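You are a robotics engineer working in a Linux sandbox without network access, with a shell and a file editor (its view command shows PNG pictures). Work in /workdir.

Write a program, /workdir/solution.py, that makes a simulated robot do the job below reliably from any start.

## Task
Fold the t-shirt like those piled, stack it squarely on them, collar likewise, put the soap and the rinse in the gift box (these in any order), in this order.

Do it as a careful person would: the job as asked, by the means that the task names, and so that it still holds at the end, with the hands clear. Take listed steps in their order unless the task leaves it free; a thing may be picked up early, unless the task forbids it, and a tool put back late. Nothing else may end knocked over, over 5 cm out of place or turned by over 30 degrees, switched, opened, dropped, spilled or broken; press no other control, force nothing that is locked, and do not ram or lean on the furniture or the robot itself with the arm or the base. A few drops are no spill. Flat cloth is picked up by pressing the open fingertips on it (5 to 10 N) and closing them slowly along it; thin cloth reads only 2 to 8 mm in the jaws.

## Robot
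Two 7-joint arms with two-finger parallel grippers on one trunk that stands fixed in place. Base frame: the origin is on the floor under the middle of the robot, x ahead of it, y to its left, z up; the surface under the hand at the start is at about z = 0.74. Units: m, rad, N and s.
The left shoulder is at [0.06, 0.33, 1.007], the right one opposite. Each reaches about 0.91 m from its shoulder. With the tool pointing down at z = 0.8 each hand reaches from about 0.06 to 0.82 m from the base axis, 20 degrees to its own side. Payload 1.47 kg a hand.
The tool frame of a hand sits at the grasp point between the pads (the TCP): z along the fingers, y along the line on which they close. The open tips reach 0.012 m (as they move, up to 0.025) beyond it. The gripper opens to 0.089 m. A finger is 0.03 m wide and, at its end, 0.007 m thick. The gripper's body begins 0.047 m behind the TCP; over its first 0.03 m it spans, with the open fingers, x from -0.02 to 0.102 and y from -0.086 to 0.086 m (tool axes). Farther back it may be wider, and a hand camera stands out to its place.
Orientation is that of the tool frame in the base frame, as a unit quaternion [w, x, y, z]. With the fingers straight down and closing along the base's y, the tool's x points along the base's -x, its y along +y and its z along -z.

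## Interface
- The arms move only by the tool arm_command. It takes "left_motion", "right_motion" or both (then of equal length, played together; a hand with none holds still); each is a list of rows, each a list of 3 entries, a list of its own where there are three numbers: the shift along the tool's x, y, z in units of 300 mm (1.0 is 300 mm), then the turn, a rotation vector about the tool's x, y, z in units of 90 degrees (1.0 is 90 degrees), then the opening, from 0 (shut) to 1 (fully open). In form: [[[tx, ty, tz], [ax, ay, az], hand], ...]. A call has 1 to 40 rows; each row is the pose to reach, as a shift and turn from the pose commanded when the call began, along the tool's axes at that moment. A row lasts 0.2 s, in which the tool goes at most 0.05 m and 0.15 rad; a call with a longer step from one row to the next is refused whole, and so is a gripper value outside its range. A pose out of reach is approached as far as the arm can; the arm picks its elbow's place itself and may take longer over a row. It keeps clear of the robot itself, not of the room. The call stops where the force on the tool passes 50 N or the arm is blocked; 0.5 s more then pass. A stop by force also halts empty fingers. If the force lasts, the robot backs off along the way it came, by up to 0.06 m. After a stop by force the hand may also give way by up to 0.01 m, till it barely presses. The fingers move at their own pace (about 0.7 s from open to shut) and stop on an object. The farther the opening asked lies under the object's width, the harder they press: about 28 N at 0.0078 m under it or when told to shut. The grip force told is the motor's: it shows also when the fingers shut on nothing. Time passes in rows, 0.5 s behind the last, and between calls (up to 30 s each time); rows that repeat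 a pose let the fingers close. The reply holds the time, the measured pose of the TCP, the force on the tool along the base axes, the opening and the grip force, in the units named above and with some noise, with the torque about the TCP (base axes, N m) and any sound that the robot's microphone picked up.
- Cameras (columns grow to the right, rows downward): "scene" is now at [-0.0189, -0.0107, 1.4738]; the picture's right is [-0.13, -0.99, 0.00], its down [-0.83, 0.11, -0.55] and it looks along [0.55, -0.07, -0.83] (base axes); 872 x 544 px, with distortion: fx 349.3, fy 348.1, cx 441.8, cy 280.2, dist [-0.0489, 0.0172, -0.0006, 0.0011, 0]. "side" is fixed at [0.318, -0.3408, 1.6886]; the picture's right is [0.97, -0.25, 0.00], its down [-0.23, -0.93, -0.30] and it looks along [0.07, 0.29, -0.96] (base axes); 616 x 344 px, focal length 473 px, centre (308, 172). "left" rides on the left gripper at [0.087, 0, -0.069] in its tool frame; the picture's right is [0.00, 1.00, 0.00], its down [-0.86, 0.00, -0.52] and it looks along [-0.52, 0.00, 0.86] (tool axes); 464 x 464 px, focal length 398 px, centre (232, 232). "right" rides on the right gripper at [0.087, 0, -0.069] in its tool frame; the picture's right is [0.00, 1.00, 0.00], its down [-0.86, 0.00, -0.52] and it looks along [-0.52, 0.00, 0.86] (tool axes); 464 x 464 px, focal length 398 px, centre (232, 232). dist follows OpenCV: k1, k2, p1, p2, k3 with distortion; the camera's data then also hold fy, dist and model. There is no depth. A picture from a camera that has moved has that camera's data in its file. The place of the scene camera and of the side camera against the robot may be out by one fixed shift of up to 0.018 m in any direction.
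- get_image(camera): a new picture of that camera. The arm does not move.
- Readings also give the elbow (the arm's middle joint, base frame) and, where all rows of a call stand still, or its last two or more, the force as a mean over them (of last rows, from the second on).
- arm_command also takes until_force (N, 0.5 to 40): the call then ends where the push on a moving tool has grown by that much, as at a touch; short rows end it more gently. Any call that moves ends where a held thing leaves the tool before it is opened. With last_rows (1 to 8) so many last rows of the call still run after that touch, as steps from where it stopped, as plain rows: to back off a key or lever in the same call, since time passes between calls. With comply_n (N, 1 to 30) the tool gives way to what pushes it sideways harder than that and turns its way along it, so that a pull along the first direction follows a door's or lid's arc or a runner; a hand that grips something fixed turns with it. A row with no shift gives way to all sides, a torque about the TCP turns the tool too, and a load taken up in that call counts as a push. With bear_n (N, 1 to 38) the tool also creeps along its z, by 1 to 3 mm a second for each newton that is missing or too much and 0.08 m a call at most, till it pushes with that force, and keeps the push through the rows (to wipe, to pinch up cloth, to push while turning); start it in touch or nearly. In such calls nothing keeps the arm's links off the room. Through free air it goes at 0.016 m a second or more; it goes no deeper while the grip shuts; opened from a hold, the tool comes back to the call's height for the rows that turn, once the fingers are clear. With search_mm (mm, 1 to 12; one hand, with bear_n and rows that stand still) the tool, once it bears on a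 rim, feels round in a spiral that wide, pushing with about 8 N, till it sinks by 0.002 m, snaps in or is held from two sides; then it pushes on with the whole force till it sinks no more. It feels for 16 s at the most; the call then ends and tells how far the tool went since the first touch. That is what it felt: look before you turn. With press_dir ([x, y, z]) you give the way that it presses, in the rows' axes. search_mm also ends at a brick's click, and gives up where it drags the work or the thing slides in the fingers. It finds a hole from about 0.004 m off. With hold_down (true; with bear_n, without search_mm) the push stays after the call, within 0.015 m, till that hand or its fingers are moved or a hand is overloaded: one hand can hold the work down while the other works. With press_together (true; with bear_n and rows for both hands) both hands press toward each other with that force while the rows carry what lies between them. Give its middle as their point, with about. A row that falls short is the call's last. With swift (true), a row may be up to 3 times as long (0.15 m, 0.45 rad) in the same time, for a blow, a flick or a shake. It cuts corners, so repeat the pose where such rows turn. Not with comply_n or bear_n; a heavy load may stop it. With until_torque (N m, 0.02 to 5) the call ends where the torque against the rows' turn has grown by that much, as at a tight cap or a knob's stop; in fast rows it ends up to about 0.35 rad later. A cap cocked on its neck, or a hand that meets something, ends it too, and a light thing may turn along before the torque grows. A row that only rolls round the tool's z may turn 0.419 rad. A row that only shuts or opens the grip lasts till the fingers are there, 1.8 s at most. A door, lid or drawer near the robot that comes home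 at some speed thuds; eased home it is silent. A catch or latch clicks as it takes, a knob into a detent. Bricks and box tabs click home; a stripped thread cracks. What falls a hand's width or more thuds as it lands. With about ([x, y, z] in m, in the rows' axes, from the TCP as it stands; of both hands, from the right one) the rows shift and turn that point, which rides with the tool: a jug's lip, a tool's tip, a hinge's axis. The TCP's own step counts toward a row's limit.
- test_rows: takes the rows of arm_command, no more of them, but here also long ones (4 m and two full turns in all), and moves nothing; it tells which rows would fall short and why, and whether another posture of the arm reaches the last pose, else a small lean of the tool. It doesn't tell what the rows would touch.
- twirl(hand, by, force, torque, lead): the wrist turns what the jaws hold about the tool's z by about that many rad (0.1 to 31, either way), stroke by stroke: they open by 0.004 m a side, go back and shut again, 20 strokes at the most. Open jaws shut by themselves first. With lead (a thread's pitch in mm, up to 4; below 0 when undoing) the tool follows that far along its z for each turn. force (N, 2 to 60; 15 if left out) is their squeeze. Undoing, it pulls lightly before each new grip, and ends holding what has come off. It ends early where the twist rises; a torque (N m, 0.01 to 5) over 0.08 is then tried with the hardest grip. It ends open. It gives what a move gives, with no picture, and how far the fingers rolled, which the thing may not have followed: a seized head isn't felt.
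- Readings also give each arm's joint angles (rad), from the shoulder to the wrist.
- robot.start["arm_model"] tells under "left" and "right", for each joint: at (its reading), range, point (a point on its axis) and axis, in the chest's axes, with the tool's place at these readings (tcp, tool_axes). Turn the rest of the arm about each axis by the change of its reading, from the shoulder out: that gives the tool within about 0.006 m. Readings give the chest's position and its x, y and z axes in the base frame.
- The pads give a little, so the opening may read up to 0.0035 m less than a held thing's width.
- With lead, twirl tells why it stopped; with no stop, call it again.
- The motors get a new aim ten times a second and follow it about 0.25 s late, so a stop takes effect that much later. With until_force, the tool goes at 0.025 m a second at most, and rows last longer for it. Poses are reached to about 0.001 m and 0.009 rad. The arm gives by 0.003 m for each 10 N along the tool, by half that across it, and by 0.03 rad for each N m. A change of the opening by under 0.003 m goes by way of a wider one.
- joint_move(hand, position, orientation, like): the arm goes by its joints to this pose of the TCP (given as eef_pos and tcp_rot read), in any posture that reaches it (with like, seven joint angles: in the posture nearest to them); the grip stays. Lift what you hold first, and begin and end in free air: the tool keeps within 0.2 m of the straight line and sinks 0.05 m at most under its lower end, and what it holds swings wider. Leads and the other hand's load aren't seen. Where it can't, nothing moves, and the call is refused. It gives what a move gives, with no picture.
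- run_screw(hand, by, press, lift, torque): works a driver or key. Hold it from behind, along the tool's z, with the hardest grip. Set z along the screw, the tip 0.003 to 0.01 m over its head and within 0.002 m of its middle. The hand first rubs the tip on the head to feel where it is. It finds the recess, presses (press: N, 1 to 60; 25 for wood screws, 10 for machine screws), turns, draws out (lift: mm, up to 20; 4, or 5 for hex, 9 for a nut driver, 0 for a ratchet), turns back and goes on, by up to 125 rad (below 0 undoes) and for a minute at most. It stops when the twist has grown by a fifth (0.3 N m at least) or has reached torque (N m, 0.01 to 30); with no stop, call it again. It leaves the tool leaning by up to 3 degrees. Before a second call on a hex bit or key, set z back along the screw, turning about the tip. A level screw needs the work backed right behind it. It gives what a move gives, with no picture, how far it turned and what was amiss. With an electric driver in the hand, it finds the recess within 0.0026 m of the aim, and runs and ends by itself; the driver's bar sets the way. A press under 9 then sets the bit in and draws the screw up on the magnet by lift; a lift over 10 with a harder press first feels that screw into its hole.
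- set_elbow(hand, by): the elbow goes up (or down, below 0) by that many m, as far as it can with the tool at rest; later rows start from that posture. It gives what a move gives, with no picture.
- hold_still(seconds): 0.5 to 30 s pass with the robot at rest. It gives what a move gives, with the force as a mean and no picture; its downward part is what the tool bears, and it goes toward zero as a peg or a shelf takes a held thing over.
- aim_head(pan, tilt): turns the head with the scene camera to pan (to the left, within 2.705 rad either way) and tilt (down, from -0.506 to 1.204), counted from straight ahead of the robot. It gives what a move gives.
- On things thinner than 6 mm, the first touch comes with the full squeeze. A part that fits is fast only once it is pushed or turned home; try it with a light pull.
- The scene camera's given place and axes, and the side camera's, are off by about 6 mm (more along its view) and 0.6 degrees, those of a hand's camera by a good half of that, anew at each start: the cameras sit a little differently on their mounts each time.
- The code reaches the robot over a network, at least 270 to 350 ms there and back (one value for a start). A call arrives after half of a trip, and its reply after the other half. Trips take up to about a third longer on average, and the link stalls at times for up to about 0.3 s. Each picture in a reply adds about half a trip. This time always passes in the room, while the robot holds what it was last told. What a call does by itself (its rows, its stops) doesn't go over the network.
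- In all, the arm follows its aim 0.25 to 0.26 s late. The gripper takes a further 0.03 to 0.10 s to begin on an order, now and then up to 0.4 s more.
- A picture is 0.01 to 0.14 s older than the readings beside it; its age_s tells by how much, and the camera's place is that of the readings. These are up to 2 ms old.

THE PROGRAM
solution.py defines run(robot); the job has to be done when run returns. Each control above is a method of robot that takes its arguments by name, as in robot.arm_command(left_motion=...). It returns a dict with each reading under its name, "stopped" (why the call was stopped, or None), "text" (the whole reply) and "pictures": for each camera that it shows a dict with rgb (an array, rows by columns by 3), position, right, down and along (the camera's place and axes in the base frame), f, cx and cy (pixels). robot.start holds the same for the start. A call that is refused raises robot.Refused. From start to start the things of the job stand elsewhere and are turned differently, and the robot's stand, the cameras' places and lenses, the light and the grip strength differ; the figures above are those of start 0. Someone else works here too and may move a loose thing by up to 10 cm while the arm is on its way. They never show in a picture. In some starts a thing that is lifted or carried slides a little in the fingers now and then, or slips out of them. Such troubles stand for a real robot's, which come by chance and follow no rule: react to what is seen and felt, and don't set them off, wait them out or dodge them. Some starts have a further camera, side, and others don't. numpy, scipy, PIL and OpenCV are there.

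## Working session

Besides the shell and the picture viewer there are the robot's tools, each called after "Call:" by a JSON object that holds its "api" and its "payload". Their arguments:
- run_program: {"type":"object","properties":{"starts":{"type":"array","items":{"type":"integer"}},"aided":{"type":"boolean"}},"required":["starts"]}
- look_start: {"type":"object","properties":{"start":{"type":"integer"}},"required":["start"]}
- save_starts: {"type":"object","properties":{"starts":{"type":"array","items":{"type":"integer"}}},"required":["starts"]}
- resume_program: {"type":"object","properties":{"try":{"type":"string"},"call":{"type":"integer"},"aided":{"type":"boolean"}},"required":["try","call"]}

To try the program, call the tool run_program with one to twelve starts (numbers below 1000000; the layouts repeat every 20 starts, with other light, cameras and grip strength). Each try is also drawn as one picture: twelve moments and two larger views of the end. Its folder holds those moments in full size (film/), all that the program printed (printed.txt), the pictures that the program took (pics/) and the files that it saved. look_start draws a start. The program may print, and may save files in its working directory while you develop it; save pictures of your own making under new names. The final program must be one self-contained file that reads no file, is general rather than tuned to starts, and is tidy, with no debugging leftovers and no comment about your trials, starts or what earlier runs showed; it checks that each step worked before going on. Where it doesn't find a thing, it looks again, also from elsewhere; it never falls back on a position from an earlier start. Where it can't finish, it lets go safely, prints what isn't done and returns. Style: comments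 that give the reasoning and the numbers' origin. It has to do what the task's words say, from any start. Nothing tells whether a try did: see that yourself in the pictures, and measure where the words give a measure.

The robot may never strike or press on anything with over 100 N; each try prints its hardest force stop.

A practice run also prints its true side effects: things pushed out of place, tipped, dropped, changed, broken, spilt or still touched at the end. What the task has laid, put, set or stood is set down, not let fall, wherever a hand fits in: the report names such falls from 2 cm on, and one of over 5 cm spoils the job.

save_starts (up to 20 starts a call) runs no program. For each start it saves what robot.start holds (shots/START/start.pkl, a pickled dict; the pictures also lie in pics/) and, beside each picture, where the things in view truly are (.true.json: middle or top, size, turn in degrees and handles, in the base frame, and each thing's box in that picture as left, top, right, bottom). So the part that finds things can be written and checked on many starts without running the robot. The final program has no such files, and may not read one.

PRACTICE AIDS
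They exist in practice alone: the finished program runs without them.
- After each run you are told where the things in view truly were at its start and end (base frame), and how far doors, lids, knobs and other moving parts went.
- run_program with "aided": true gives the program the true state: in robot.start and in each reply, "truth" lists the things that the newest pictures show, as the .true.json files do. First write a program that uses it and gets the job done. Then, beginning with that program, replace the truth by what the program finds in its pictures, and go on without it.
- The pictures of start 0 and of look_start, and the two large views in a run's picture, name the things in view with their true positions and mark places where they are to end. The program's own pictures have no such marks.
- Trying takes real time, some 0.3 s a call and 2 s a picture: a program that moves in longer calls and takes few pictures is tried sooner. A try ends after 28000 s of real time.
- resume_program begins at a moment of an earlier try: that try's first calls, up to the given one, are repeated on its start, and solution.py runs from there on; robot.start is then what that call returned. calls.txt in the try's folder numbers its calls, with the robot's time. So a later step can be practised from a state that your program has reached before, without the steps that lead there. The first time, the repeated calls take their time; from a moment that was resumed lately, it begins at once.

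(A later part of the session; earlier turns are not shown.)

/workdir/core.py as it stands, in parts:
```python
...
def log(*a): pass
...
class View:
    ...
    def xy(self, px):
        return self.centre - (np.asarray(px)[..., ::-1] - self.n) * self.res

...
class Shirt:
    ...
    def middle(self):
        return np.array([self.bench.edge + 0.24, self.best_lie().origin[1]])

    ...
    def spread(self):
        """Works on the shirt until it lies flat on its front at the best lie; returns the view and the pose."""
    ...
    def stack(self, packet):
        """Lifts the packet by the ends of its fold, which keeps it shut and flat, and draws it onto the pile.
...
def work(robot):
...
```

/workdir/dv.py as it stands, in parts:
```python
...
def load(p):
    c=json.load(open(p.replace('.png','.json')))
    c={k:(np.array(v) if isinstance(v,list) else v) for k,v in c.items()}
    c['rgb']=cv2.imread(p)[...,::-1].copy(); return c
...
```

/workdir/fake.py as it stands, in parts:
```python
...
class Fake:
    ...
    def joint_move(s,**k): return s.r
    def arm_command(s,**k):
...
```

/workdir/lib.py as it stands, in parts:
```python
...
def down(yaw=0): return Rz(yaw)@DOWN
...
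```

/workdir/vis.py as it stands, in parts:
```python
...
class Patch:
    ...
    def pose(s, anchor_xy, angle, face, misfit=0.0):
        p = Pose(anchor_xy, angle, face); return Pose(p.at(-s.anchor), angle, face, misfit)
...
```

```bash
cd /workdir && cat > src/a_base.py <<'E'
"""Folds the t-shirt like the piled ones, stacks it on them, and puts the soap and the rinse in the gift box.

1. Survey. The hand cameras find the things from straight above. A gift that lies where the shirt will go is put
   aside, and where the box and the pile leave too narrow a lane, the empty box is moved for the time being.
2. Spreading. The shirt is hung by its corners until its hem shows, and then laid out by the hem, front down.
3. Folding. Both sides go in and the collar end goes onto the hem end, as on the piled shirts.
4. Stacking. The packet is carried by its fold and drawn onto the pile, with its collar the same way.
5. Packing. The box goes back to its place, and the soap and the rinse are set down in it.

Every step is checked by the grip's opening or by a new picture, and done again if it did not work. The robot's
figures come from its description, the sizes and colours of things are measured on the things, and all places come
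from pictures. Units are m, rad and N, in the base frame.
"""
import itertools
import math

import cv2
import numpy as np
from scipy.optimize import minimize
from scipy.spatial.distance import cdist
from scipy.spatial.transform import Rotation

# From the robot's description. TIP is how far the shut fingertips stand beyond the TCP.
TABLE = 0.74
HANDS = ('left', 'right')
SHOULDER = {'left': np.array([0.06, 0.33, 1.007]), 'right': np.array([0.06, -0.33, 1.007])}
FULL_GAP = 0.089
TIP = 0.0245


class Trouble(Exception):
    """A step did not work and the job cannot go on."""


def norm(v):
    return np.linalg.norm(v, axis=-1)


def unit(v):
    v = np.asarray(v, float)
    return v / np.maximum(norm(v), 1e-9)[..., None]


def wrap(angle, period=2 * math.pi):
    return (angle + period / 2) % period - period / 2


def heading(v):
    return math.atan2(v[1], v[0])


def along(angle):
    return np.array([math.cos(angle), math.sin(angle)])


def left_of(v):
    return np.array([-v[1], v[0]])


def xyz(xy, z):
    return np.array([xy[0], xy[1], z])


def cheapest(options):
    """Of tuples that begin with a cost, the one with the lowest."""
    return min(options, key=lambda option: option[0])


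class Block:
    """An upright box on the table: middle, heading of its length, size and the height of its top."""

    def __init__(self, centre, angle, size, top):
        self.centre, self.angle, self.size, self.top = np.array(centre[:2], float), angle, np.array(size, float), top
        self.axes = np.array([along(angle), left_of(along(angle))])

    def distance(self, xy):
        """Distance from the outline seen from above, below 0 inside."""
        q = np.abs((np.asarray(xy)[..., :2] - self.centre) @ self.axes.T) - self.size / 2
        return norm(np.maximum(q, 0)) + np.minimum(q.max(-1), 0)

    def clearance(self, points):
        """Distance from the solid, below 0 inside."""
        d, h = self.distance(points), points[..., 2] - self.top
        return np.hypot(np.maximum(d, 0), np.maximum(h, 0)) + np.minimum(np.maximum(d, h), 0)

    def corners(self, margin=0.0):
        return self.centre + (np.array([[1, 1], [1, -1], [-1, -1], [-1, 1]]) * (self.size / 2 + margin)) @ self.axes
E
cat > src/b_arms.py <<'E'
# ---------------------------------------------------------------- the arms

# Link lengths, from the joint axes in the robot's arm model.
UPPER_ARM, FOREARM, WRIST_OFFSET, WRIST_TO_TCP = 0.298, 0.351, 0.076, 0.247
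# From shoulder to wrist: cramped below the first, sluggish beyond the second, all but straight at the third.
MIN_STRETCH, MAX_STRETCH, FULL_STRETCH = 0.24, 0.625, 0.64
# The last joint's range to either side, less a margin.
YAW_RANGE = 2.7
# Heights of the fingertips: in flight they clear the bottle and the pile (0.08), before a pinch the cloth's wrinkles.
HOVER, LOW_HOVER = 0.115, 0.05
# The least room between the arms, and the cost that marks a plan as unusable.
NEAREST, IMPOSSIBLE = 0.008, 1000
# Balls that cover an arm: 2 fingertips, 2 finger links, 2 for the gripper, 2 for its camera, wrist, forearm, upper arm.
RADII = np.array([.016, .016, .022, .022, .052, .05, .028, .02, .058, .058, .05, .05, .055, .06, .065, .06])


def attitude(yaw, lean):
    """Tool axes for fingers that point down, are turned by yaw and then swung toward lean (a vector in rad)."""
    lean = np.asarray(lean, float)
    swing = np.stack([lean[..., 1], -lean[..., 0], 0 * lean[..., 0]], -1)
    return (Rotation.from_rotvec(swing) * Rotation.from_rotvec([0, 0, yaw])).as_matrix() @ np.diag([-1., 1., -1.])


def easy_yaw(hand, point):
    """The yaw in the middle of the wrist's range: the camera is on the side away from the shoulder."""
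    return heading(point[:2] - SHOULDER[hand][:2]) + math.pi


def tip_reach(gap):
    """How far the fingertips stand beyond the TCP: an arc through the stated 0.012 open and 0.025 at most."""
    return math.sqrt(0.055 ** 2 - (gap / 2 - 0.0087) ** 2) - 0.030


def arm_shape(hand, tip, yaw, leans, gap):
    """For each lean, the middles of the balls that cover the arm with its elbow up, and its stretch."""
    axes, w = attitude(yaw, leans), gap / 2
    tool = np.array([(0, w, .008), (0, -w, .008), (0, w + .025, -.055), (0, -w - .025, -.055), (0, 0, -.1),
                     (0, 0, -.17), (.087, 0, -.075), (.06, 0, -.11), (0, 0, -WRIST_TO_TCP)]) - [0, 0, TIP]
    tool = tip + np.einsum('nij,bj->nbi', axes, tool)
    z, out = axes[:, :, 2], tool[:, -1] - SHOULDER[hand]
    wrist = out - WRIST_OFFSET * unit(out - z * (out * z).sum(1, keepdims=True))
    stretch, line = norm(wrist), unit(wrist)
    a = np.clip((UPPER_ARM ** 2 - FOREARM ** 2 + stretch ** 2) / (2 * stretch), -UPPER_ARM, UPPER_ARM)
    elbow = line * a[:, None] + unit([0, 0, 1] - line * line[:, 2:]) * np.sqrt(UPPER_ARM ** 2 - a ** 2)[:, None]
    links = [wrist + s * (elbow - wrist) for s in np.linspace(0, 1, 6)] + [0.6 * elbow]
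    return np.concatenate([tool, SHOULDER[hand] + np.stack(links, 1)], 1), stretch


def passage(states):
    """For both hands' states over time: how near the arms come, and the worst overreach of arm or wrist."""
    balls, overreach = [], 0
    for hand in HANDS:
        shapes = [arm_shape(hand, s[:3], s[3], s[None, 4:6], s[6]) for s in states[hand]]
        balls.append(np.concatenate([shape for shape, _ in shapes]))
        overreach = max([overreach] + [stretch[0] - FULL_STRETCH for _, stretch in shapes]
                        + [0.1 * (abs(s[3] - easy_yaw(hand, s)) - YAW_RANGE) for s in states[hand]])
    return (norm(balls[0][:, :, None] - balls[1][:, None]) - RADII[:, None] - RADII).min(), overreach


# Costs only rank plans. Their unit is a lean of 1 rad in free air; 5 mm too little room weighs as much.

def twist(hand, tip, yaw):
    """The cost of a wrist that is turned far from its middle."""
    off = abs(yaw - easy_yaw(hand, tip))
    return 0.05 * off + 30 * max(off - YAW_RANGE, 0)


def strain(hand, tip, yaw, leans, gap, blocks):
    """The arm's balls for each lean, and the cost of being overstretched, cramped or too near to things."""
    balls, stretch = arm_shape(hand, tip, yaw, leans, gap)
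    room = (balls[:, 2:, 2] - TABLE - RADII[2:]).min(1)
    for block in blocks:
        room = np.minimum(room, (block.clearance(balls[:, 2:]) - RADII[2:]).min(1))
    return balls, (400 * np.maximum(stretch - MAX_STRETCH, 0) + 50 * np.maximum(MIN_STRETCH - stretch, 0)
                   + 200 * np.maximum(0.012 - room, 0) + IMPOSSIBLE * ((stretch > FULL_STRETCH) | (room < -0.01)))


class Stop:
    """Where a pair of fingertips is to be, and the heading of their closing line."""

    def __init__(self, point, closing, pinch=False, gap=0.005, tilt=0.0):
        self.point, self.closing, self.pinch, self.gap, self.tilt = np.array(point, float), closing, pinch, gap, tilt

    def leans(self, hand):
        if self.pinch:
            # Both fingertips must touch, so the hand may only swing about the closing line. A tilt lifts the finger ahead.
            return np.outer(np.linspace(-0.36, 0.36, 13), left_of(along(self.closing))) + self.tilt * along(self.closing)
        # Cloth hangs from a hand at any slant, which gives reach and lets the wrists spread while the tips are close.
        ring = np.array([along(easy_yaw(hand, self.point) + a) for a in np.arange(12) * math.pi / 6])
        return np.vstack([[0, 0]] + [r * ring for r in (0.15, 0.3, 0.45, 0.6, 0.8, 1.0, 1.25)])

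    def postures(self, hand, yaw, blocks):
        """The best leans, the arm's balls with them (for a pinch also where it hovers), and their costs."""
        leans = self.leans(hand)
        balls, cost = strain(hand, self.point, yaw, leans, self.gap, blocks)
        cost += (8 if self.pinch else 1) * norm(leans) ** 2
        keep = np.argsort(cost)[:40]
        above = [arm_shape(hand, self.point + [0, 0, LOW_HOVER], yaw, leans[keep], self.gap)[0]] if self.pinch else []
        return leans[keep], [balls[keep]] + above, cost[keep]


def crowding(balls, other_balls):
    """The cost of the arms' nearness, for each posture of one arm against each of the other."""
    apart = np.min([(cdist(a.reshape(-1, 3), b.reshape(-1, 3)).reshape(a.shape[:2] + b.shape[:2])
                     - RADII[:, None, None] - RADII).min((1, 3)) for a, b in zip(balls, other_balls)], 0)
    return 200 * np.maximum(0.025 - apart, 0) + IMPOSSIBLE * (apart < NEAREST)


def wrist_turns(hand, track, blocks):
    """The fingers close alike after each half turn. Yields (cost, yaws, postures) for those that the wrist allows."""
    for k in range(-3, 6):
        yaws = [stop.closing - math.pi / 2 + k * math.pi for stop in track]
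        cost = max(twist(hand, stop.point, yaw) for stop, yaw in zip(track, yaws))
        if cost < 3:
            yield cost, yaws, [stop.postures(hand, yaw, blocks) for stop, yaw in zip(track, yaws)]


def plan(tracks, blocks, hands=None):
    """Chooses hand, wrist turn and leans for one or two tracks of Stops that are passed together.

    Returns (cost, ways, hands); a way maps each hand to its goal for Arms.move."""
    plans = [(math.inf, None, None)]
    for order in [hands] if hands else itertools.permutations(HANDS, len(tracks)):
        for choice in itertools.product(*[wrist_turns(hand, track, blocks) for hand, track in zip(order, tracks)]):
            turn_costs, yaws, postures = zip(*choice)
            total, ways = sum(turn_costs), []
            for i, at_stop in enumerate(zip(*postures)):
                leans, balls, costs = zip(*at_stop)
                cost = costs[0] if len(tracks) == 1 else costs[0][:, None] + costs[1] + crowding(*balls)
                best = np.unravel_index(np.argmin(cost), cost.shape)
                total += cost[best]
                ways.append({hand: dict(p=tracks[k][i].point, yaw=yaws[k][i], lean=leans[k][best[k]])
                             for k, hand in enumerate(order)})
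            if len(tracks) == 2 and total < IMPOSSIBLE:
                # The arms must also stay apart between the Stops.
                stops = {h: np.array([[*way[h]['p'], way[h]['yaw'], *way[h]['lean'], 0.005] for way in ways]) for h in HANDS}
                between = {h: np.concatenate(np.linspace(s[:-1], s[1:], 5)[1:-1]) for h, s in stops.items()}
                total += IMPOSSIBLE * (passage(between)[0] < NEAREST)
            plans.append((total, ways, tuple(order)))
    return cheapest(plans)


def each(hands, **wish):
    """The way that asks the same of all these hands."""
    return {hand: dict(wish) for hand in hands}


def amended(way, z=None, **wish):
    """The way with other wishes, and at another height if one is given."""
    return {hand: {**goal, 'p': goal['p'] if z is None else xyz(goal['p'], z), **wish} for hand, goal in way.items()}


class Arms:
    """Moves the hands. A hand's state is [shut tips' x, y, z, yaw, lean x, lean y, gap], as last commanded.

    The yaw counts whole turns, so that it tells how far the wrist is wound up."""

    def __init__(self, robot):
        self.robot, self.reply, self.state = robot, robot.start, {}
        for hand in HANDS:
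            roll = self.reply[hand + '_joint angles'][6] * (1 if hand == 'left' else -1)
            yaw = easy_yaw(hand, np.array(self.reply[hand + '_eef_pos'])) + roll
            self.state[hand] = np.array([0, 0, 0, yaw, 0, 0, min(self.gap(hand), FULL_GAP)])
            self.adopt(hand)

    def gap(self, hand):
        return self.reply[hand + '_finger_gap']

    def force(self, hand):
        return np.array(self.reply[hand + '_contact_force'])

    def tip(self, hand):
        return self.state[hand][:3].copy()

    def upper_arm_roll(self, hand):
        return abs(self.reply[hand + '_joint angles'][2])

    def adopt(self, hand):
        """Takes the measured pose as the commanded one, after a call that chose its own end."""
        axes = Rotation.from_quat(np.roll(self.reply[hand + '_tcp_rot'], -1)).as_matrix()
        lean = unit(axes[:2, 2]) * math.acos(np.clip(-axes[2, 2], -1, 1))
        turn = axes.T @ attitude(0, lean)
        state = self.state[hand]
        state[3] += wrap(math.atan2(turn[1, 0], turn[0, 0]) - state[3])
        state[:3], state[4:6] = self.reply[hand + '_eef_pos'] + TIP * axes[:, 2], lean

    @staticmethod
    def tcp(state):
        axes = attitude(state[3], state[4:6])
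        return state[:3] - TIP * axes[:, 2], axes

    def rows(self, ways, step=0.045, swift=False):
        """The states that both hands pass, row by row, from the present ones on.

        A way maps hands to any of p, z, by, yaw, lean and gap; it may also set its own step or least number of rows."""
        # A little under what the robot takes in one row.
        longest, turn = (0.14, 0.36) if swift else (0.048, 0.14)
        rows = {hand: [self.state[hand]] for hand in HANDS}
        for way in ways:
            goals, count = {}, way.get('rows', 1)
            for hand in HANDS:
                start, wish = rows[hand][-1], way.get(hand, {})
                goal = goals[hand] = start.copy()
                for key, at in (('p', slice(0, 3)), ('z', 2), ('yaw', 3), ('lean', slice(4, 6)), ('gap', 6)):
                    goal[at] = wish.get(key, goal[at])
                goal[:3] += wish.get('by', 0)
                change = goal - start
                shift, swing = norm(change[:3]), norm(change[4:6])
                count = max(count, math.ceil(shift / way.get('step', step)), math.ceil((shift + TIP * swing) / longest),
                            math.ceil((abs(change[3]) + swing) / turn))
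            for hand in HANDS:
                rows[hand] += list(np.linspace(rows[hand][-1], goals[hand], count + 1)[1:])
        return rows

    def hazard(self, ways):
        """By how much the arms would come nearer than 0.02 m to each other on these ways, or overreach."""
        apart, overreach = passage({hand: rows[1:] for hand, rows in self.rows(ways).items()})
        return max(0.02 - apart, 0) + overreach

    def motion(self, hand, states):
        """The states as rows of arm_command: in the tool's present axes, in units of 0.3 m and 90 degrees."""
        origin, axes = self.tcp(self.state[hand])
        return [[(axes.T @ (place - origin) / 0.3).tolist(),
                 (Rotation.from_matrix(axes.T @ turned).as_rotvec() / (math.pi / 2)).tolist(),
                 float(np.clip(state[6] / FULL_GAP, 0, 1))] for state in states for place, turned in [self.tcp(state)]]

    def move(self, *ways, step=0.045, **options):
        """Plays the ways in turn and tells whether they ran to their end."""
        hands = [hand for hand in HANDS if any(hand in way for way in ways)]
        rows = self.rows(ways, step, options.get('swift'))
        if options.keys() <= {'swift'} and passage(rows)[0] < 0:
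            # Where the arms might touch, they creep and stop at a light push.
            rows, options = self.rows(ways, step), dict(until_force=8)
        pressing = 'bear_n' in options
        for first in range(1, len(rows[hands[0]]), 40):
            states = {hand: rows[hand][first:first + 40] for hand in hands}
            self.reply = self.robot.arm_command(**{h + '_motion': self.motion(h, states[h]) for h in hands}, **options)
            self.state.update({hand: states[hand][-1] for hand in hands})
            # No load here bends the arm by 0.012 m, so a hand that far off was out of reach or held up.
            short = not pressing and any(norm(self.tcp(self.state[h])[0] - self.reply[h + '_eef_pos']) > 0.012 for h in hands)
            if self.reply['stopped'] or short or pressing:
                for hand in hands:
                    self.adopt(hand)
            if self.reply['stopped'] or short:
                return False
        return True

    def unwind(self, hand):
        """Brings the elbow back up and the joints near their middles if it can, with the tool ending where it is."""
        place, axes = self.tcp(self.state[hand])
        orientation = np.roll(Rotation.from_matrix(axes).as_quat(), 1)
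        try:
            self.reply = self.robot.joint_move(hand=hand, position=place.tolist(), orientation=orientation.tolist(),
                                               like=[0, 0.2, 0, 1.5, 0, 1.3, 0])
        except self.robot.Refused:
            return
        self.adopt(hand)

    def let_go_safely(self):
        """Lowers the shut hands until what they hold bears, and only then opens them."""
        shut = [hand for hand in HANDS if self.state[hand][6] == 0]
        if shut:
            self.move(each(shut, z=TABLE + 0.005), step=0.005, until_force=3)
            self.move({hand: dict(gap=self.gap(hand) + 0.02) for hand in shut})
E
python - <<'E'
import pickle
s=pickle.load(open('/workdir/shots/0/start.pkl','rb'))
for j in s['arm_model']['left']['joints'] if 'joints' in s['arm_model']['left'] else s['arm_model']['left']: print(j)
E
```

```text
at
range
point
axis
slides
tcp
tool_axes
```

```bash
cd /workdir && python - <<'E'
import pickle
s=pickle.load(open('/workdir/shots/0/start.pkl','rb'))
print(s['arm_model']['left']['range'])
E
cat > src/c_vision.py <<'E'
# ---------------------------------------------------------------- pictures

# The green cutting mat serves as a grey card: every picture is scaled so that the mat has this colour. Colours are
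# then told by red and green over blue, which shade does not change; their limits lie between the things' own values.
MAT_RGB = np.array([72., 110., 90.])


def project(cam, points):
    """Pixels of points in the base frame, by OpenCV's camera model."""
    d = np.asarray(points, float) - cam['position']
    depth = np.maximum(d @ cam['along'], 1e-3)
    x, y = d @ cam['right'] / depth, d @ cam['down'] / depth
    if 'dist' in cam:
        k1, k2, p1, p2, k3 = cam['dist']
        r2 = x * x + y * y
        s = 1 + r2 * (k1 + r2 * (k2 + r2 * k3))
        x, y = x * s + 2 * p1 * x * y + p2 * (r2 + 2 * x * x), y * s + p1 * (r2 + 2 * y * y) + 2 * p2 * x * y
    return np.stack([cam['cx'] + cam['f'] * x, cam['cy'] + cam.get('fy', cam['f']) * y], -1)


def slide(cam, points, z):
    """Moves points along their lines of sight to the height z."""
    d = np.asarray(points, float) - cam['position']
    return cam['position'] + d * (z - cam['position'][2]) / d[..., 2:]


def disk(r):
    return cv2.getStructuringElement(cv2.MORPH_ELLIPSE, (2 * int(r) + 1,) * 2)


def grown(mask, r):
    return cv2.dilate(mask.astype(np.uint8), disk(r)) > 0


def opened(mask, r):
    return cv2.morphologyEx(mask.astype(np.uint8), cv2.MORPH_OPEN, disk(r)) > 0


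def closed(mask, r):
    return cv2.morphologyEx(mask.astype(np.uint8), cv2.MORPH_CLOSE, disk(r)) > 0


def outlines(mask):
    return cv2.findContours(mask.astype(np.uint8), cv2.RETR_EXTERNAL, cv2.CHAIN_APPROX_NONE)[0]


def filled(mask):
    return cv2.drawContours(np.zeros(mask.shape, np.uint8), outlines(mask), -1, 1, -1) > 0


def blobs(mask):
    """The connected parts of a mask, largest first."""
    _, labels, stats, _ = cv2.connectedComponentsWithStats(mask.astype(np.uint8))
    return [labels == i for i in 1 + np.argsort(-stats[1:, cv2.CC_STAT_AREA])[:12]]


def rectangle(points, top):
    """The smallest Block round the points, its length first."""
    centre, size, degrees = cv2.minAreaRect(np.asarray(points, np.float32))
    return Block(centre, math.radians(degrees + 90 * (size[1] > size[0])), sorted(size, reverse=True), top)


def greenish(rgb):
    """The mat, within limits wide enough for any camera's colour cast."""
    r, g, b = np.moveaxis(rgb.astype(np.float32), -1, 0)
    return (g > 1.18 * r) & (g < 1.9 * r) & (b < 1.1 * g) & (g > 30)


def white_balance(rgb):
    """Gains that give the mat its nominal colour, or None if too little of it shows."""
    mat = opened(greenish(rgb), 2)
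    return MAT_RGB / np.median(rgb[mat], axis=0) if mat.sum() > 6000 else None


def features(cloth, red, green):
    """What is matched: being cloth, and its two colour ratios, centred and scaled to a like spread."""
    cloth = cloth.astype(np.float32)
    return np.dstack([cloth, cloth * (red - 0.45) * 1.3, cloth * (green - 0.68) * 2.6]).astype(np.float32)


class View:
    """A picture redrawn as a map of the level plane at height z, with x up and y to the left."""

    def __init__(self, cam, centre, half=0.36, z=TABLE + 0.004, res=0.002):
        self.cam, self.centre, self.z, self.res, self.n = cam, np.array(centre[:2], float), z, res, round(half / res)
        k = np.arange(-self.n, self.n + 1)
        self.grid = self.centre - res * np.stack(np.meshgrid(k, k, indexing='ij'), -1)
        uv = project(cam, np.dstack([self.grid, np.full(self.grid.shape[:2], z)])).astype(np.float32) - 0.5
        smooth = cv2.GaussianBlur(cam['rgb'], (0, 0), 0.6).astype(np.float32)
        raw = cv2.remap(smooth, uv[..., 0], uv[..., 1], cv2.INTER_LINEAR)
        self.rgb = raw * cam['gain'].astype(np.float32)
        # The black fingers count as unseen. Where the camera clips, the ratios mean nothing.
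        self.seen, self.glare = self.rgb.max(2) > 42, raw[..., 0] > 225
        blue = self.rgb[..., 2] + 1
        self.red, self.green = self.rgb[..., 0] / blue, self.rgb[..., 1] / blue
        self.cloth = self.outline = self.look = None

    def px(self, xy):
        return (self.n + (self.centre - np.asarray(xy)[..., :2]) / self.res)[..., ::-1]

    def xy(self, px):
        return self.centre - (np.asarray(px)[..., ::-1] - self.n) * self.res

    def sample(self, image, xy):
        px = self.px(xy).astype(np.float32)
        return cv2.remap(image.astype(np.float32), px[..., 0], px[..., 1], cv2.INTER_LINEAR)

    def area(self, mask):
        return mask.sum() * self.res ** 2

    def covered_by(self, block, margin=0.0):
        """What the block hides from this camera."""
        corners = [xyz(c, z) for c in block.corners(margin) for z in (TABLE, block.top)]
        hull = cv2.convexHull(np.round(self.px(slide(self.cam, corners, self.z))).astype(np.int32))
        return cv2.fillConvexPoly(np.zeros(self.seen.shape, np.uint8), hull, 1) > 0

    def dyed(self):
        """Tie-dyed cloth: blue or purple, and the white within 0.016 m of these, half a white band's width."""
        dye = opened(self.seen & ~self.glare & (self.green < 0.95) & (self.red < 1.15) & (self.red + self.green < 1.8), 1)
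        white = ((self.red > 0.3) & (self.red < 1.12) & (self.green < 1.1)
                 & (self.rgb[..., 2] > 150 + 35 * (self.red > 1.0)))
        return filled(closed(dye | (white & grown(dye, 0.016 / self.res)), 1))

    def set_cloth(self, mask):
        """Makes this part of the map the one that Patches are matched with."""
        self.cloth = mask
        self.outline = self.xy(max(outlines(mask), key=len)[:, 0].astype(float))
        look = features(mask, np.clip(self.red, 0.25, 1.0), np.clip(self.green, 0.48, 1.02))
        self.look = cv2.GaussianBlur(look, (0, 0), 0.003 / self.res)


# ---------------------------------------------------------------- finding shirts

# The shirt's measures when flat, from the eye of its spiral: u across, v toward the collar.
HALF_WIDTH, HEM_V, COLLAR_V = 0.162, -0.274, 0.170
SIDE = [(0, 0.158), (0.035, 0.160), (0.05, COLLAR_V), (0.06, 0.160), (0.16, 0.122), (0.25, 0.068),
        (0.208, -0.012), (HALF_WIDTH, 0.0), (HALF_WIDTH, HEM_V)]
OUTLINE = np.array(SIDE + [(-u, v) for u, v in SIDE[::-1]])
# The spiral's pitch, and red and green over blue across one of its turns. The dye goes through both layers, so
# the spiral winds one way on the back and the other way on the front.
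PITCH = 0.109
DYE = np.array([[.39, .53], [.34, .53], [.33, .54], [.32, .55], [.31, .58], [.31, .63], [.30, .67], [.30, .70],
                [.31, .75], [.32, .80], [.41, .86], [.69, .95], [.91, 1.01], [.94, .89], [.81, .63], [.58, .53]])
BACK, FRONT = 1, -1


class Pose:
    """How a shirt lies: the eye of its spiral, the heading of its collar and the face that is up."""

    def __init__(self, origin, angle, face, misfit=0.0):
        self.origin, self.angle, self.face, self.misfit = np.array(origin, float), angle, face, misfit
        self.ev = along(angle)
        self.eu = -face * left_of(self.ev)

    def at(self, uv):
        return self.origin + np.asarray(uv, float) @ np.array([self.eu, self.ev])

    def uv(self, xy):
        return (np.asarray(xy)[..., :2] - self.origin) @ np.array([self.eu, self.ev]).T


class Patch:
    """A part of the shirt as it looks when flat, and how much each spot of it counts in a match.

    The misfit is a mean squared difference: about 0.03 on smooth cloth, 0.15 on creased cloth, over 0.4 on a heap."""
    RES = 0.004

    def __init__(self, anchor, reach, weight, outline=OUTLINE):
        self.anchor, self.n = np.array(anchor, float), int(reach / self.RES)
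        k = np.arange(-self.n, self.n + 1) * self.RES
        u, v = np.meshgrid(anchor[0] + k, anchor[1] - k)
        # The outline is drawn four times as fine, for soft edges.
        fine = np.zeros((4 * len(k),) * 2, np.uint8)
        corners = ((outline - self.anchor) * [1, -1] / self.RES + self.n) * 4 + 1.5
        cv2.fillPoly(fine, [np.round(corners).astype(np.int32)], 255)
        inside = cv2.resize(fine, u.shape, interpolation=cv2.INTER_AREA) / 255
        phase = (np.hypot(u, v) / PITCH - np.arctan2(v, u) / (2 * math.pi)) * len(DYE)
        colours = [np.interp(phase, np.arange(len(DYE)), c, period=len(DYE)) for c in DYE.T]
        self.look = cv2.GaussianBlur(features(inside, *colours), (0, 0), 0.7)
        self.uv = np.dstack([u, v])
        weights = weight(u, v) * grown(inside > 0.5, 5) * (norm(self.uv - self.anchor) < reach)
        self.weights = (weights / weights.sum()).astype(np.float32)

    def placed(self, anchor_xy, angle, face):
        return Pose(Pose(anchor_xy, angle, face).at(-self.anchor), angle, face)

    def misfit(self, view, pose):
        return float((((view.sample(view.look, pose.at(self.uv)) - self.look) ** 2).sum(2) * self.weights).sum())

    def refine(self, view, pose):
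        """The pose near this one that fits best."""
        def moved(x):
            return self.placed(pose.at(self.anchor) + 0.01 * x[:2], pose.angle + 0.1 * x[2], pose.face)
        fit = minimize(lambda x: self.misfit(view, moved(x)), np.zeros(3), method='Nelder-Mead',
                       options=dict(initial_simplex=np.vstack([np.zeros(3), 0.5 * np.eye(3)]), xatol=0.03, fatol=1e-4))
        found = moved(fit.x)
        found.misfit = fit.fun
        return found

    def find(self, view, faces=(BACK, FRONT), toward=None):
        """The pose that fits best, out of all places, faces and turns (or those within 30 degrees of toward)."""
        thin, n = round(self.RES / view.res), self.n
        small = cv2.copyMakeBorder(view.look[::thin, ::thin], n, n, n, n, cv2.BORDER_CONSTANT)
        image = np.dstack([small, (small ** 2).sum(2)])
        # Correlating with this gives the weighted squared difference, up to a constant.
        template = np.dstack([-2 * self.look * self.weights[..., None], self.weights])
        found = []
        for face in faces:
            matches = []
            for degrees in range(0, 360, 10) if toward is None else math.degrees(toward) + np.arange(-30, 31, 10):
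                turned = cv2.warpAffine(template[:, ::face], cv2.getRotationMatrix2D((n, n), degrees, 1), template.shape[:2])
                low, _, at, _ = cv2.minMaxLoc(cv2.matchTemplate(image, turned, cv2.TM_CCORR))
                matches.append((low, at, degrees))
            _, at, degrees = cheapest(matches)
            found.append(self.refine(view, self.placed(view.xy(np.array(at) * thin), math.radians(degrees), face)))
        return min(found, key=lambda pose: pose.misfit)


# The body without sleeves and hem, which curl; the part toward the hem; what stays in sight when the -u side is in.
BODY = Patch((0, -0.02), 0.26, lambda u, v: 1.0 * ((np.abs(u) < HALF_WIDTH - 0.01) | (v < -0.03)) * (v > -0.175))
SKIRT = Patch((0, -0.21), 0.21, lambda u, v: np.clip((-0.10 - v) / 0.08, 0, 1))
OPEN_HALF = Patch((0.05, -0.07), 0.28,
                  lambda u, v: 1.0 * (v > -0.175) * np.where(v < -0.04, u > -0.015, (u > 0.075) & (u < 0.15)))

# The piled shirts: length and width, and the v of their fold and their middle. They show the front, and the match
# reads their heading too low by STOCK_SKEW, since their spiral is a little drawn by the folding.
FOLDED, CREASE_V, MIDDLE_V, STOCK_SKEW = np.array([0.222, 0.189]), -0.052, 0.057, 0.035
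STOCK = Patch((0, MIDDLE_V), 0.17, lambda u, v: 1.0 * (v < 0.125),
              np.array([(0.092, CREASE_V), (0.092, 0.15), (-0.092, 0.15), (-0.092, CREASE_V)]))


def sharp_tips(view):
    """Corners of the cloth, sharpest first: (point, way inward, share of cloth round it; 0.5 on a straight rim)."""
    px = view.px(view.outline).round().astype(int)
    disks = [disk(r / view.res) for r in (0.010, 0.024)]
    share = np.mean([cv2.filter2D(view.cloth.astype(np.float32), -1, d / d.sum())[px[:, 1], px[:, 0]] for d in disks], 0)
    cloth, tips = view.grid[view.cloth], []
    for i in np.argsort(share):
        point = view.outline[i]
        if share[i] > 0.46 and len(tips) >= 4:
            break
        if all(norm(point - tip[0]) > 0.03 for tip in tips):
            tips.append((point, unit(cloth[norm(cloth - point) < 0.025].mean(0) - point), float(share[i])))
    return tips


def hem_end(uv, side):
    """Which point of an outline is the hem's end on this side: the farthest down and out, sleeves apart."""
    return np.argmax(np.where(uv[:, 1] < -0.12, side * uv[:, 0] - 1.3 * uv[:, 1], -np.inf))


def hem_corners(view, pose):
    """For the hem's ends at -u and +u: (corner, way along the hem, way up the body)."""
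    uv, corners = pose.uv(view.outline), []
    for side in (-1, 1):
        i = hem_end(uv, side)
        rel = uv - uv[i]
        hem = (norm(rel) < 0.07) & (norm(rel) > 0.012) & (-side * rel[:, 0] > np.abs(rel[:, 1]))
        inward = -side * pose.eu
        if hem.any():
            inward = unit(inward + unit(view.outline[hem].mean(0) - view.outline[i]))
        corners.append((view.outline[i], inward, left_of(inward) * np.sign(left_of(inward) @ pose.ev)))
    return corners


def extent(view, pose, axis, at, width=0.01):
    """Lowest and highest u (axis 0) or v (axis 1) of the cloth in a band at the other coordinate."""
    uv = pose.uv(view.grid[view.cloth])
    off = np.abs(uv[:, 1 - axis] - at)
    band = uv[off < off.min() + width, axis]
    return np.array([band.min(), band.max()])
E
cat > src/d_things.py <<'E'
# ---------------------------------------------------------------- finding the other things

# Measures of the soap, of the rinse's bottle with and without its cap, and of the board that the gifts are laid out on.
SOAP = np.array([0.062, 0.040, 0.024])
BOTTLE_WIDTH, BOTTLE_LENGTH, BOTTLE_BODY = 0.036, 0.073, 0.058
BOARD, BOARD_TOP = np.array([0.33, 0.15]), TABLE + 0.009
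# The gift box as it stands on that board.
BOX_WALL, BOX_FLOOR, RIM = 0.003, BOARD_TOP + 0.004, BOARD_TOP + 0.035


def soap_face(cam, centre, half, size, height):
    """The cream rectangle of this size that fits best: (score, Block). Four clear edges score 2, print adds 0.6.

    In shade the soap is no brighter than the table, but all four of its edges still step down."""
    view = View(cam, centre, half, TABLE + 0.006 + height, 0.001 if half < 0.2 else 0.002)
    light = np.log(view.rgb[..., 1] + 10)
    strokes = cv2.morphologyEx(light, cv2.MORPH_BLACKHAT, disk(0.004 / view.res))
    pale = (view.green > 0.8) & (view.red > 0.8) & (view.red < 1.65) & (view.rgb[..., 1] > 55)
    cream = (np.abs(view.green - 1.17) < 0.075) & (np.abs(view.red - 1.15) < 0.14)
    flaws = np.float32(0.6 * ~cream + 3 * ~pale)
    k = -view.res * np.arange(-round(0.044 / view.res), round(0.044 / view.res) + 1)
    grid = np.stack(np.meshgrid(k, k, indexing='ij'), -1)
    ends, normals, found = np.array(size) / 2, np.array([[1, 0], [-1, 0], [0, 1], [0, -1]]), []

    def zone(local, middle, reach):
        weights = np.clip((reach - np.abs(local - middle)) / view.res + 0.5, 0, 1).prod(-1)
        return (weights / weights.sum()).astype(np.float32)

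    for angle in np.arange(0, math.pi, 60 * view.res):
        local = grid @ np.array([along(angle), left_of(along(angle))]).T
        # Strips 3 mm wide, just inside and just outside each edge.
        inner, outer = (np.array([zone(local, normal * (ends + off), np.where(normal, 0.0015, ends - 0.004))
                                  for normal in normals]) for off in (-0.0025, 0.002))
        steps = np.tanh(np.array([cv2.filter2D(light, -1, kernel) for kernel in inner - outer]) / 0.4)
        ink = cv2.filter2D(strokes, -1, zone(local, 0, [0.018, 0.012]) - 2 * inner.mean(0)) * (size[1] > 0.03)
        # The edge of the picture or of a finger is no edge of the soap.
        unseen = cv2.filter2D(np.float32(~view.seen), -1, outer.mean(0))
        score = (steps.min(0) + steps.mean(0) + 12 * np.minimum(ink, 0.05)
                 - cv2.filter2D(flaws, -1, zone(local, 0, ends - 0.002)) - 12 * np.maximum(unseen - 0.02, 0))
        found.append((score.max(), score.argmax(), angle))
    score, at, angle = max(found)
    return score, Block(view.grid.reshape(-1, 2)[at], angle, size, view.z)


def find_soap(cam, centre, half):
    """The bar lies flat as a rule, but after a slip it may stand on its side or its end.

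    Corners of other pale things score up to about 1; from 1.8 on there is no doubt."""
    score, soap = 1.15, None
    for up in (2, 1, 0):
        if score < 1.8:
            match = soap_face(cam, centre, half, np.delete(SOAP, up), SOAP[up])
            score, soap = match if match[0] > score else (score, soap)
    return soap


def find_rinse(cam, centre, half):
    """The bottle is purple, but unlike the shirts has no blue beside it. From above it is round standing, long lying."""
    view = View(cam, centre, half, TABLE + 0.03, 0.001 if half < 0.2 else 0.002)
    mm = 0.001 / view.res
    blue = opened(view.seen & (view.red < 0.6) & (view.green < 0.95) & (view.green > view.red), 2 * mm)
    purple = opened((view.green < 0.8) & (view.red - view.green > 0.1) & (view.red < 1.15) & (view.rgb[..., 2] > 30), 1)
    purple &= ~grown(closed(blue, 14 * mm), 10 * mm)
    # The white label, up to 30 mm long, may part the purple in two.
    for part in sorted((part & purple for part in blobs(grown(purple, 15 * mm))), key=np.count_nonzero, reverse=True):
        body = rectangle(view.grid[part], BOARD_TOP + BOTTLE_WIDTH)
        if (view.area(part) > 2.5e-4 and 0.015 < body.size[1] < 0.044 and body.size[0] < 0.07
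                and blue[body.distance(view.grid) < 0.03].mean() < 0.22):
            if body.size[0] < (BOTTLE_WIDTH + BOTTLE_BODY) / 2:
                return Block(body.centre, 0, (BOTTLE_WIDTH,) * 2, BOARD_TOP + BOTTLE_LENGTH)
            # The cap adds to the purple body at one end or the other.
            return Block(body.centre, body.angle, (2 * BOTTLE_LENGTH - BOTTLE_BODY, BOTTLE_WIDTH), body.top)
    return None


def cardboard(view):
    """Red over green is 1.25 on the gift box and 1.03 on the table."""
    return (view.red > 1.15 * view.green) & (view.red > 1.5) & (view.rgb[..., 0] > 35)


def find_box(cam, centre, half):
    """A well filled brown rectangle of about 0.15 by 0.125 m."""
    view = View(cam, centre, half, RIM)
    for part in blobs(opened(filled(closed(opened(cardboard(view), 1), 2)), 6)):
        box = rectangle(view.grid[part], RIM)
        if box.size[1] > 0.09 and box.size[0] < 0.2 and view.area(part) > 0.7 * box.size.prod():
            return box
    return None


def bare_table(view):
    """The beige table top has 1.29 and 1.24; the limits take in its paint stains."""
    return (view.red > 1.1) & (view.red < 1.55) & (view.green > 1.12) & (view.rgb[..., 1] > 90)


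def right_edge(view):
    """The y to which the table is seen to reach. The wall is a paler beige, so only the full colour counts."""
    bare = bare_table(view)
    return view.grid[opened(bare & (view.red > np.median(view.red[bare]) - 0.04), 4), 1].min()


def board_and_rag(view, table, things):
    """The two colourless things on the table. The board is the rectangle that the box may hide half of."""
    grey = table & (np.abs(view.red - 1.04) < 0.14) & (np.abs(view.green - 1.06) < 0.1) & (view.rgb[..., 1] > 70)
    for thing in things:
        grey &= ~view.covered_by(thing, 0.005)
    elsewhere = (opened(bare_table(view) | greenish(view.rgb), 2) & ~grey) | (view.seen & ~table)
    evidence, fits = np.float32(grey + 0.5 * cardboard(view) - 4 * elsewhere), []
    k = -view.res * np.arange(-round(0.18 / view.res), round(0.18 / view.res) + 1)
    window = np.stack(np.meshgrid(k, k, indexing='ij'), -1)
    for angle in np.arange(0, math.pi, 0.035):
        total = cv2.filter2D(evidence, -1, np.float32(Block((0, 0), angle, BOARD, BOARD_TOP).distance(window) < 0))
        fits.append((total.max(), total.argmax(), angle))
    _, at, angle = max(fits)
    board = Block(view.grid.reshape(-1, 2)[at], angle, BOARD, BOARD_TOP)
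    rest = blobs(opened(closed(grey & ~view.covered_by(board, 0.006), 2), 5))
    return board, rectangle(view.grid[rest[0]], TABLE + 0.06) if rest else None
E
```

```text
[[-3.05433, 3.05433], [-2.02458, 2.05949], [-3.05433, 3.05433], [-0.05236, 3.15905], [-3.05433, 3.05433], [-1.65806, 3.10669], [-3.05433, 3.05433]]
```

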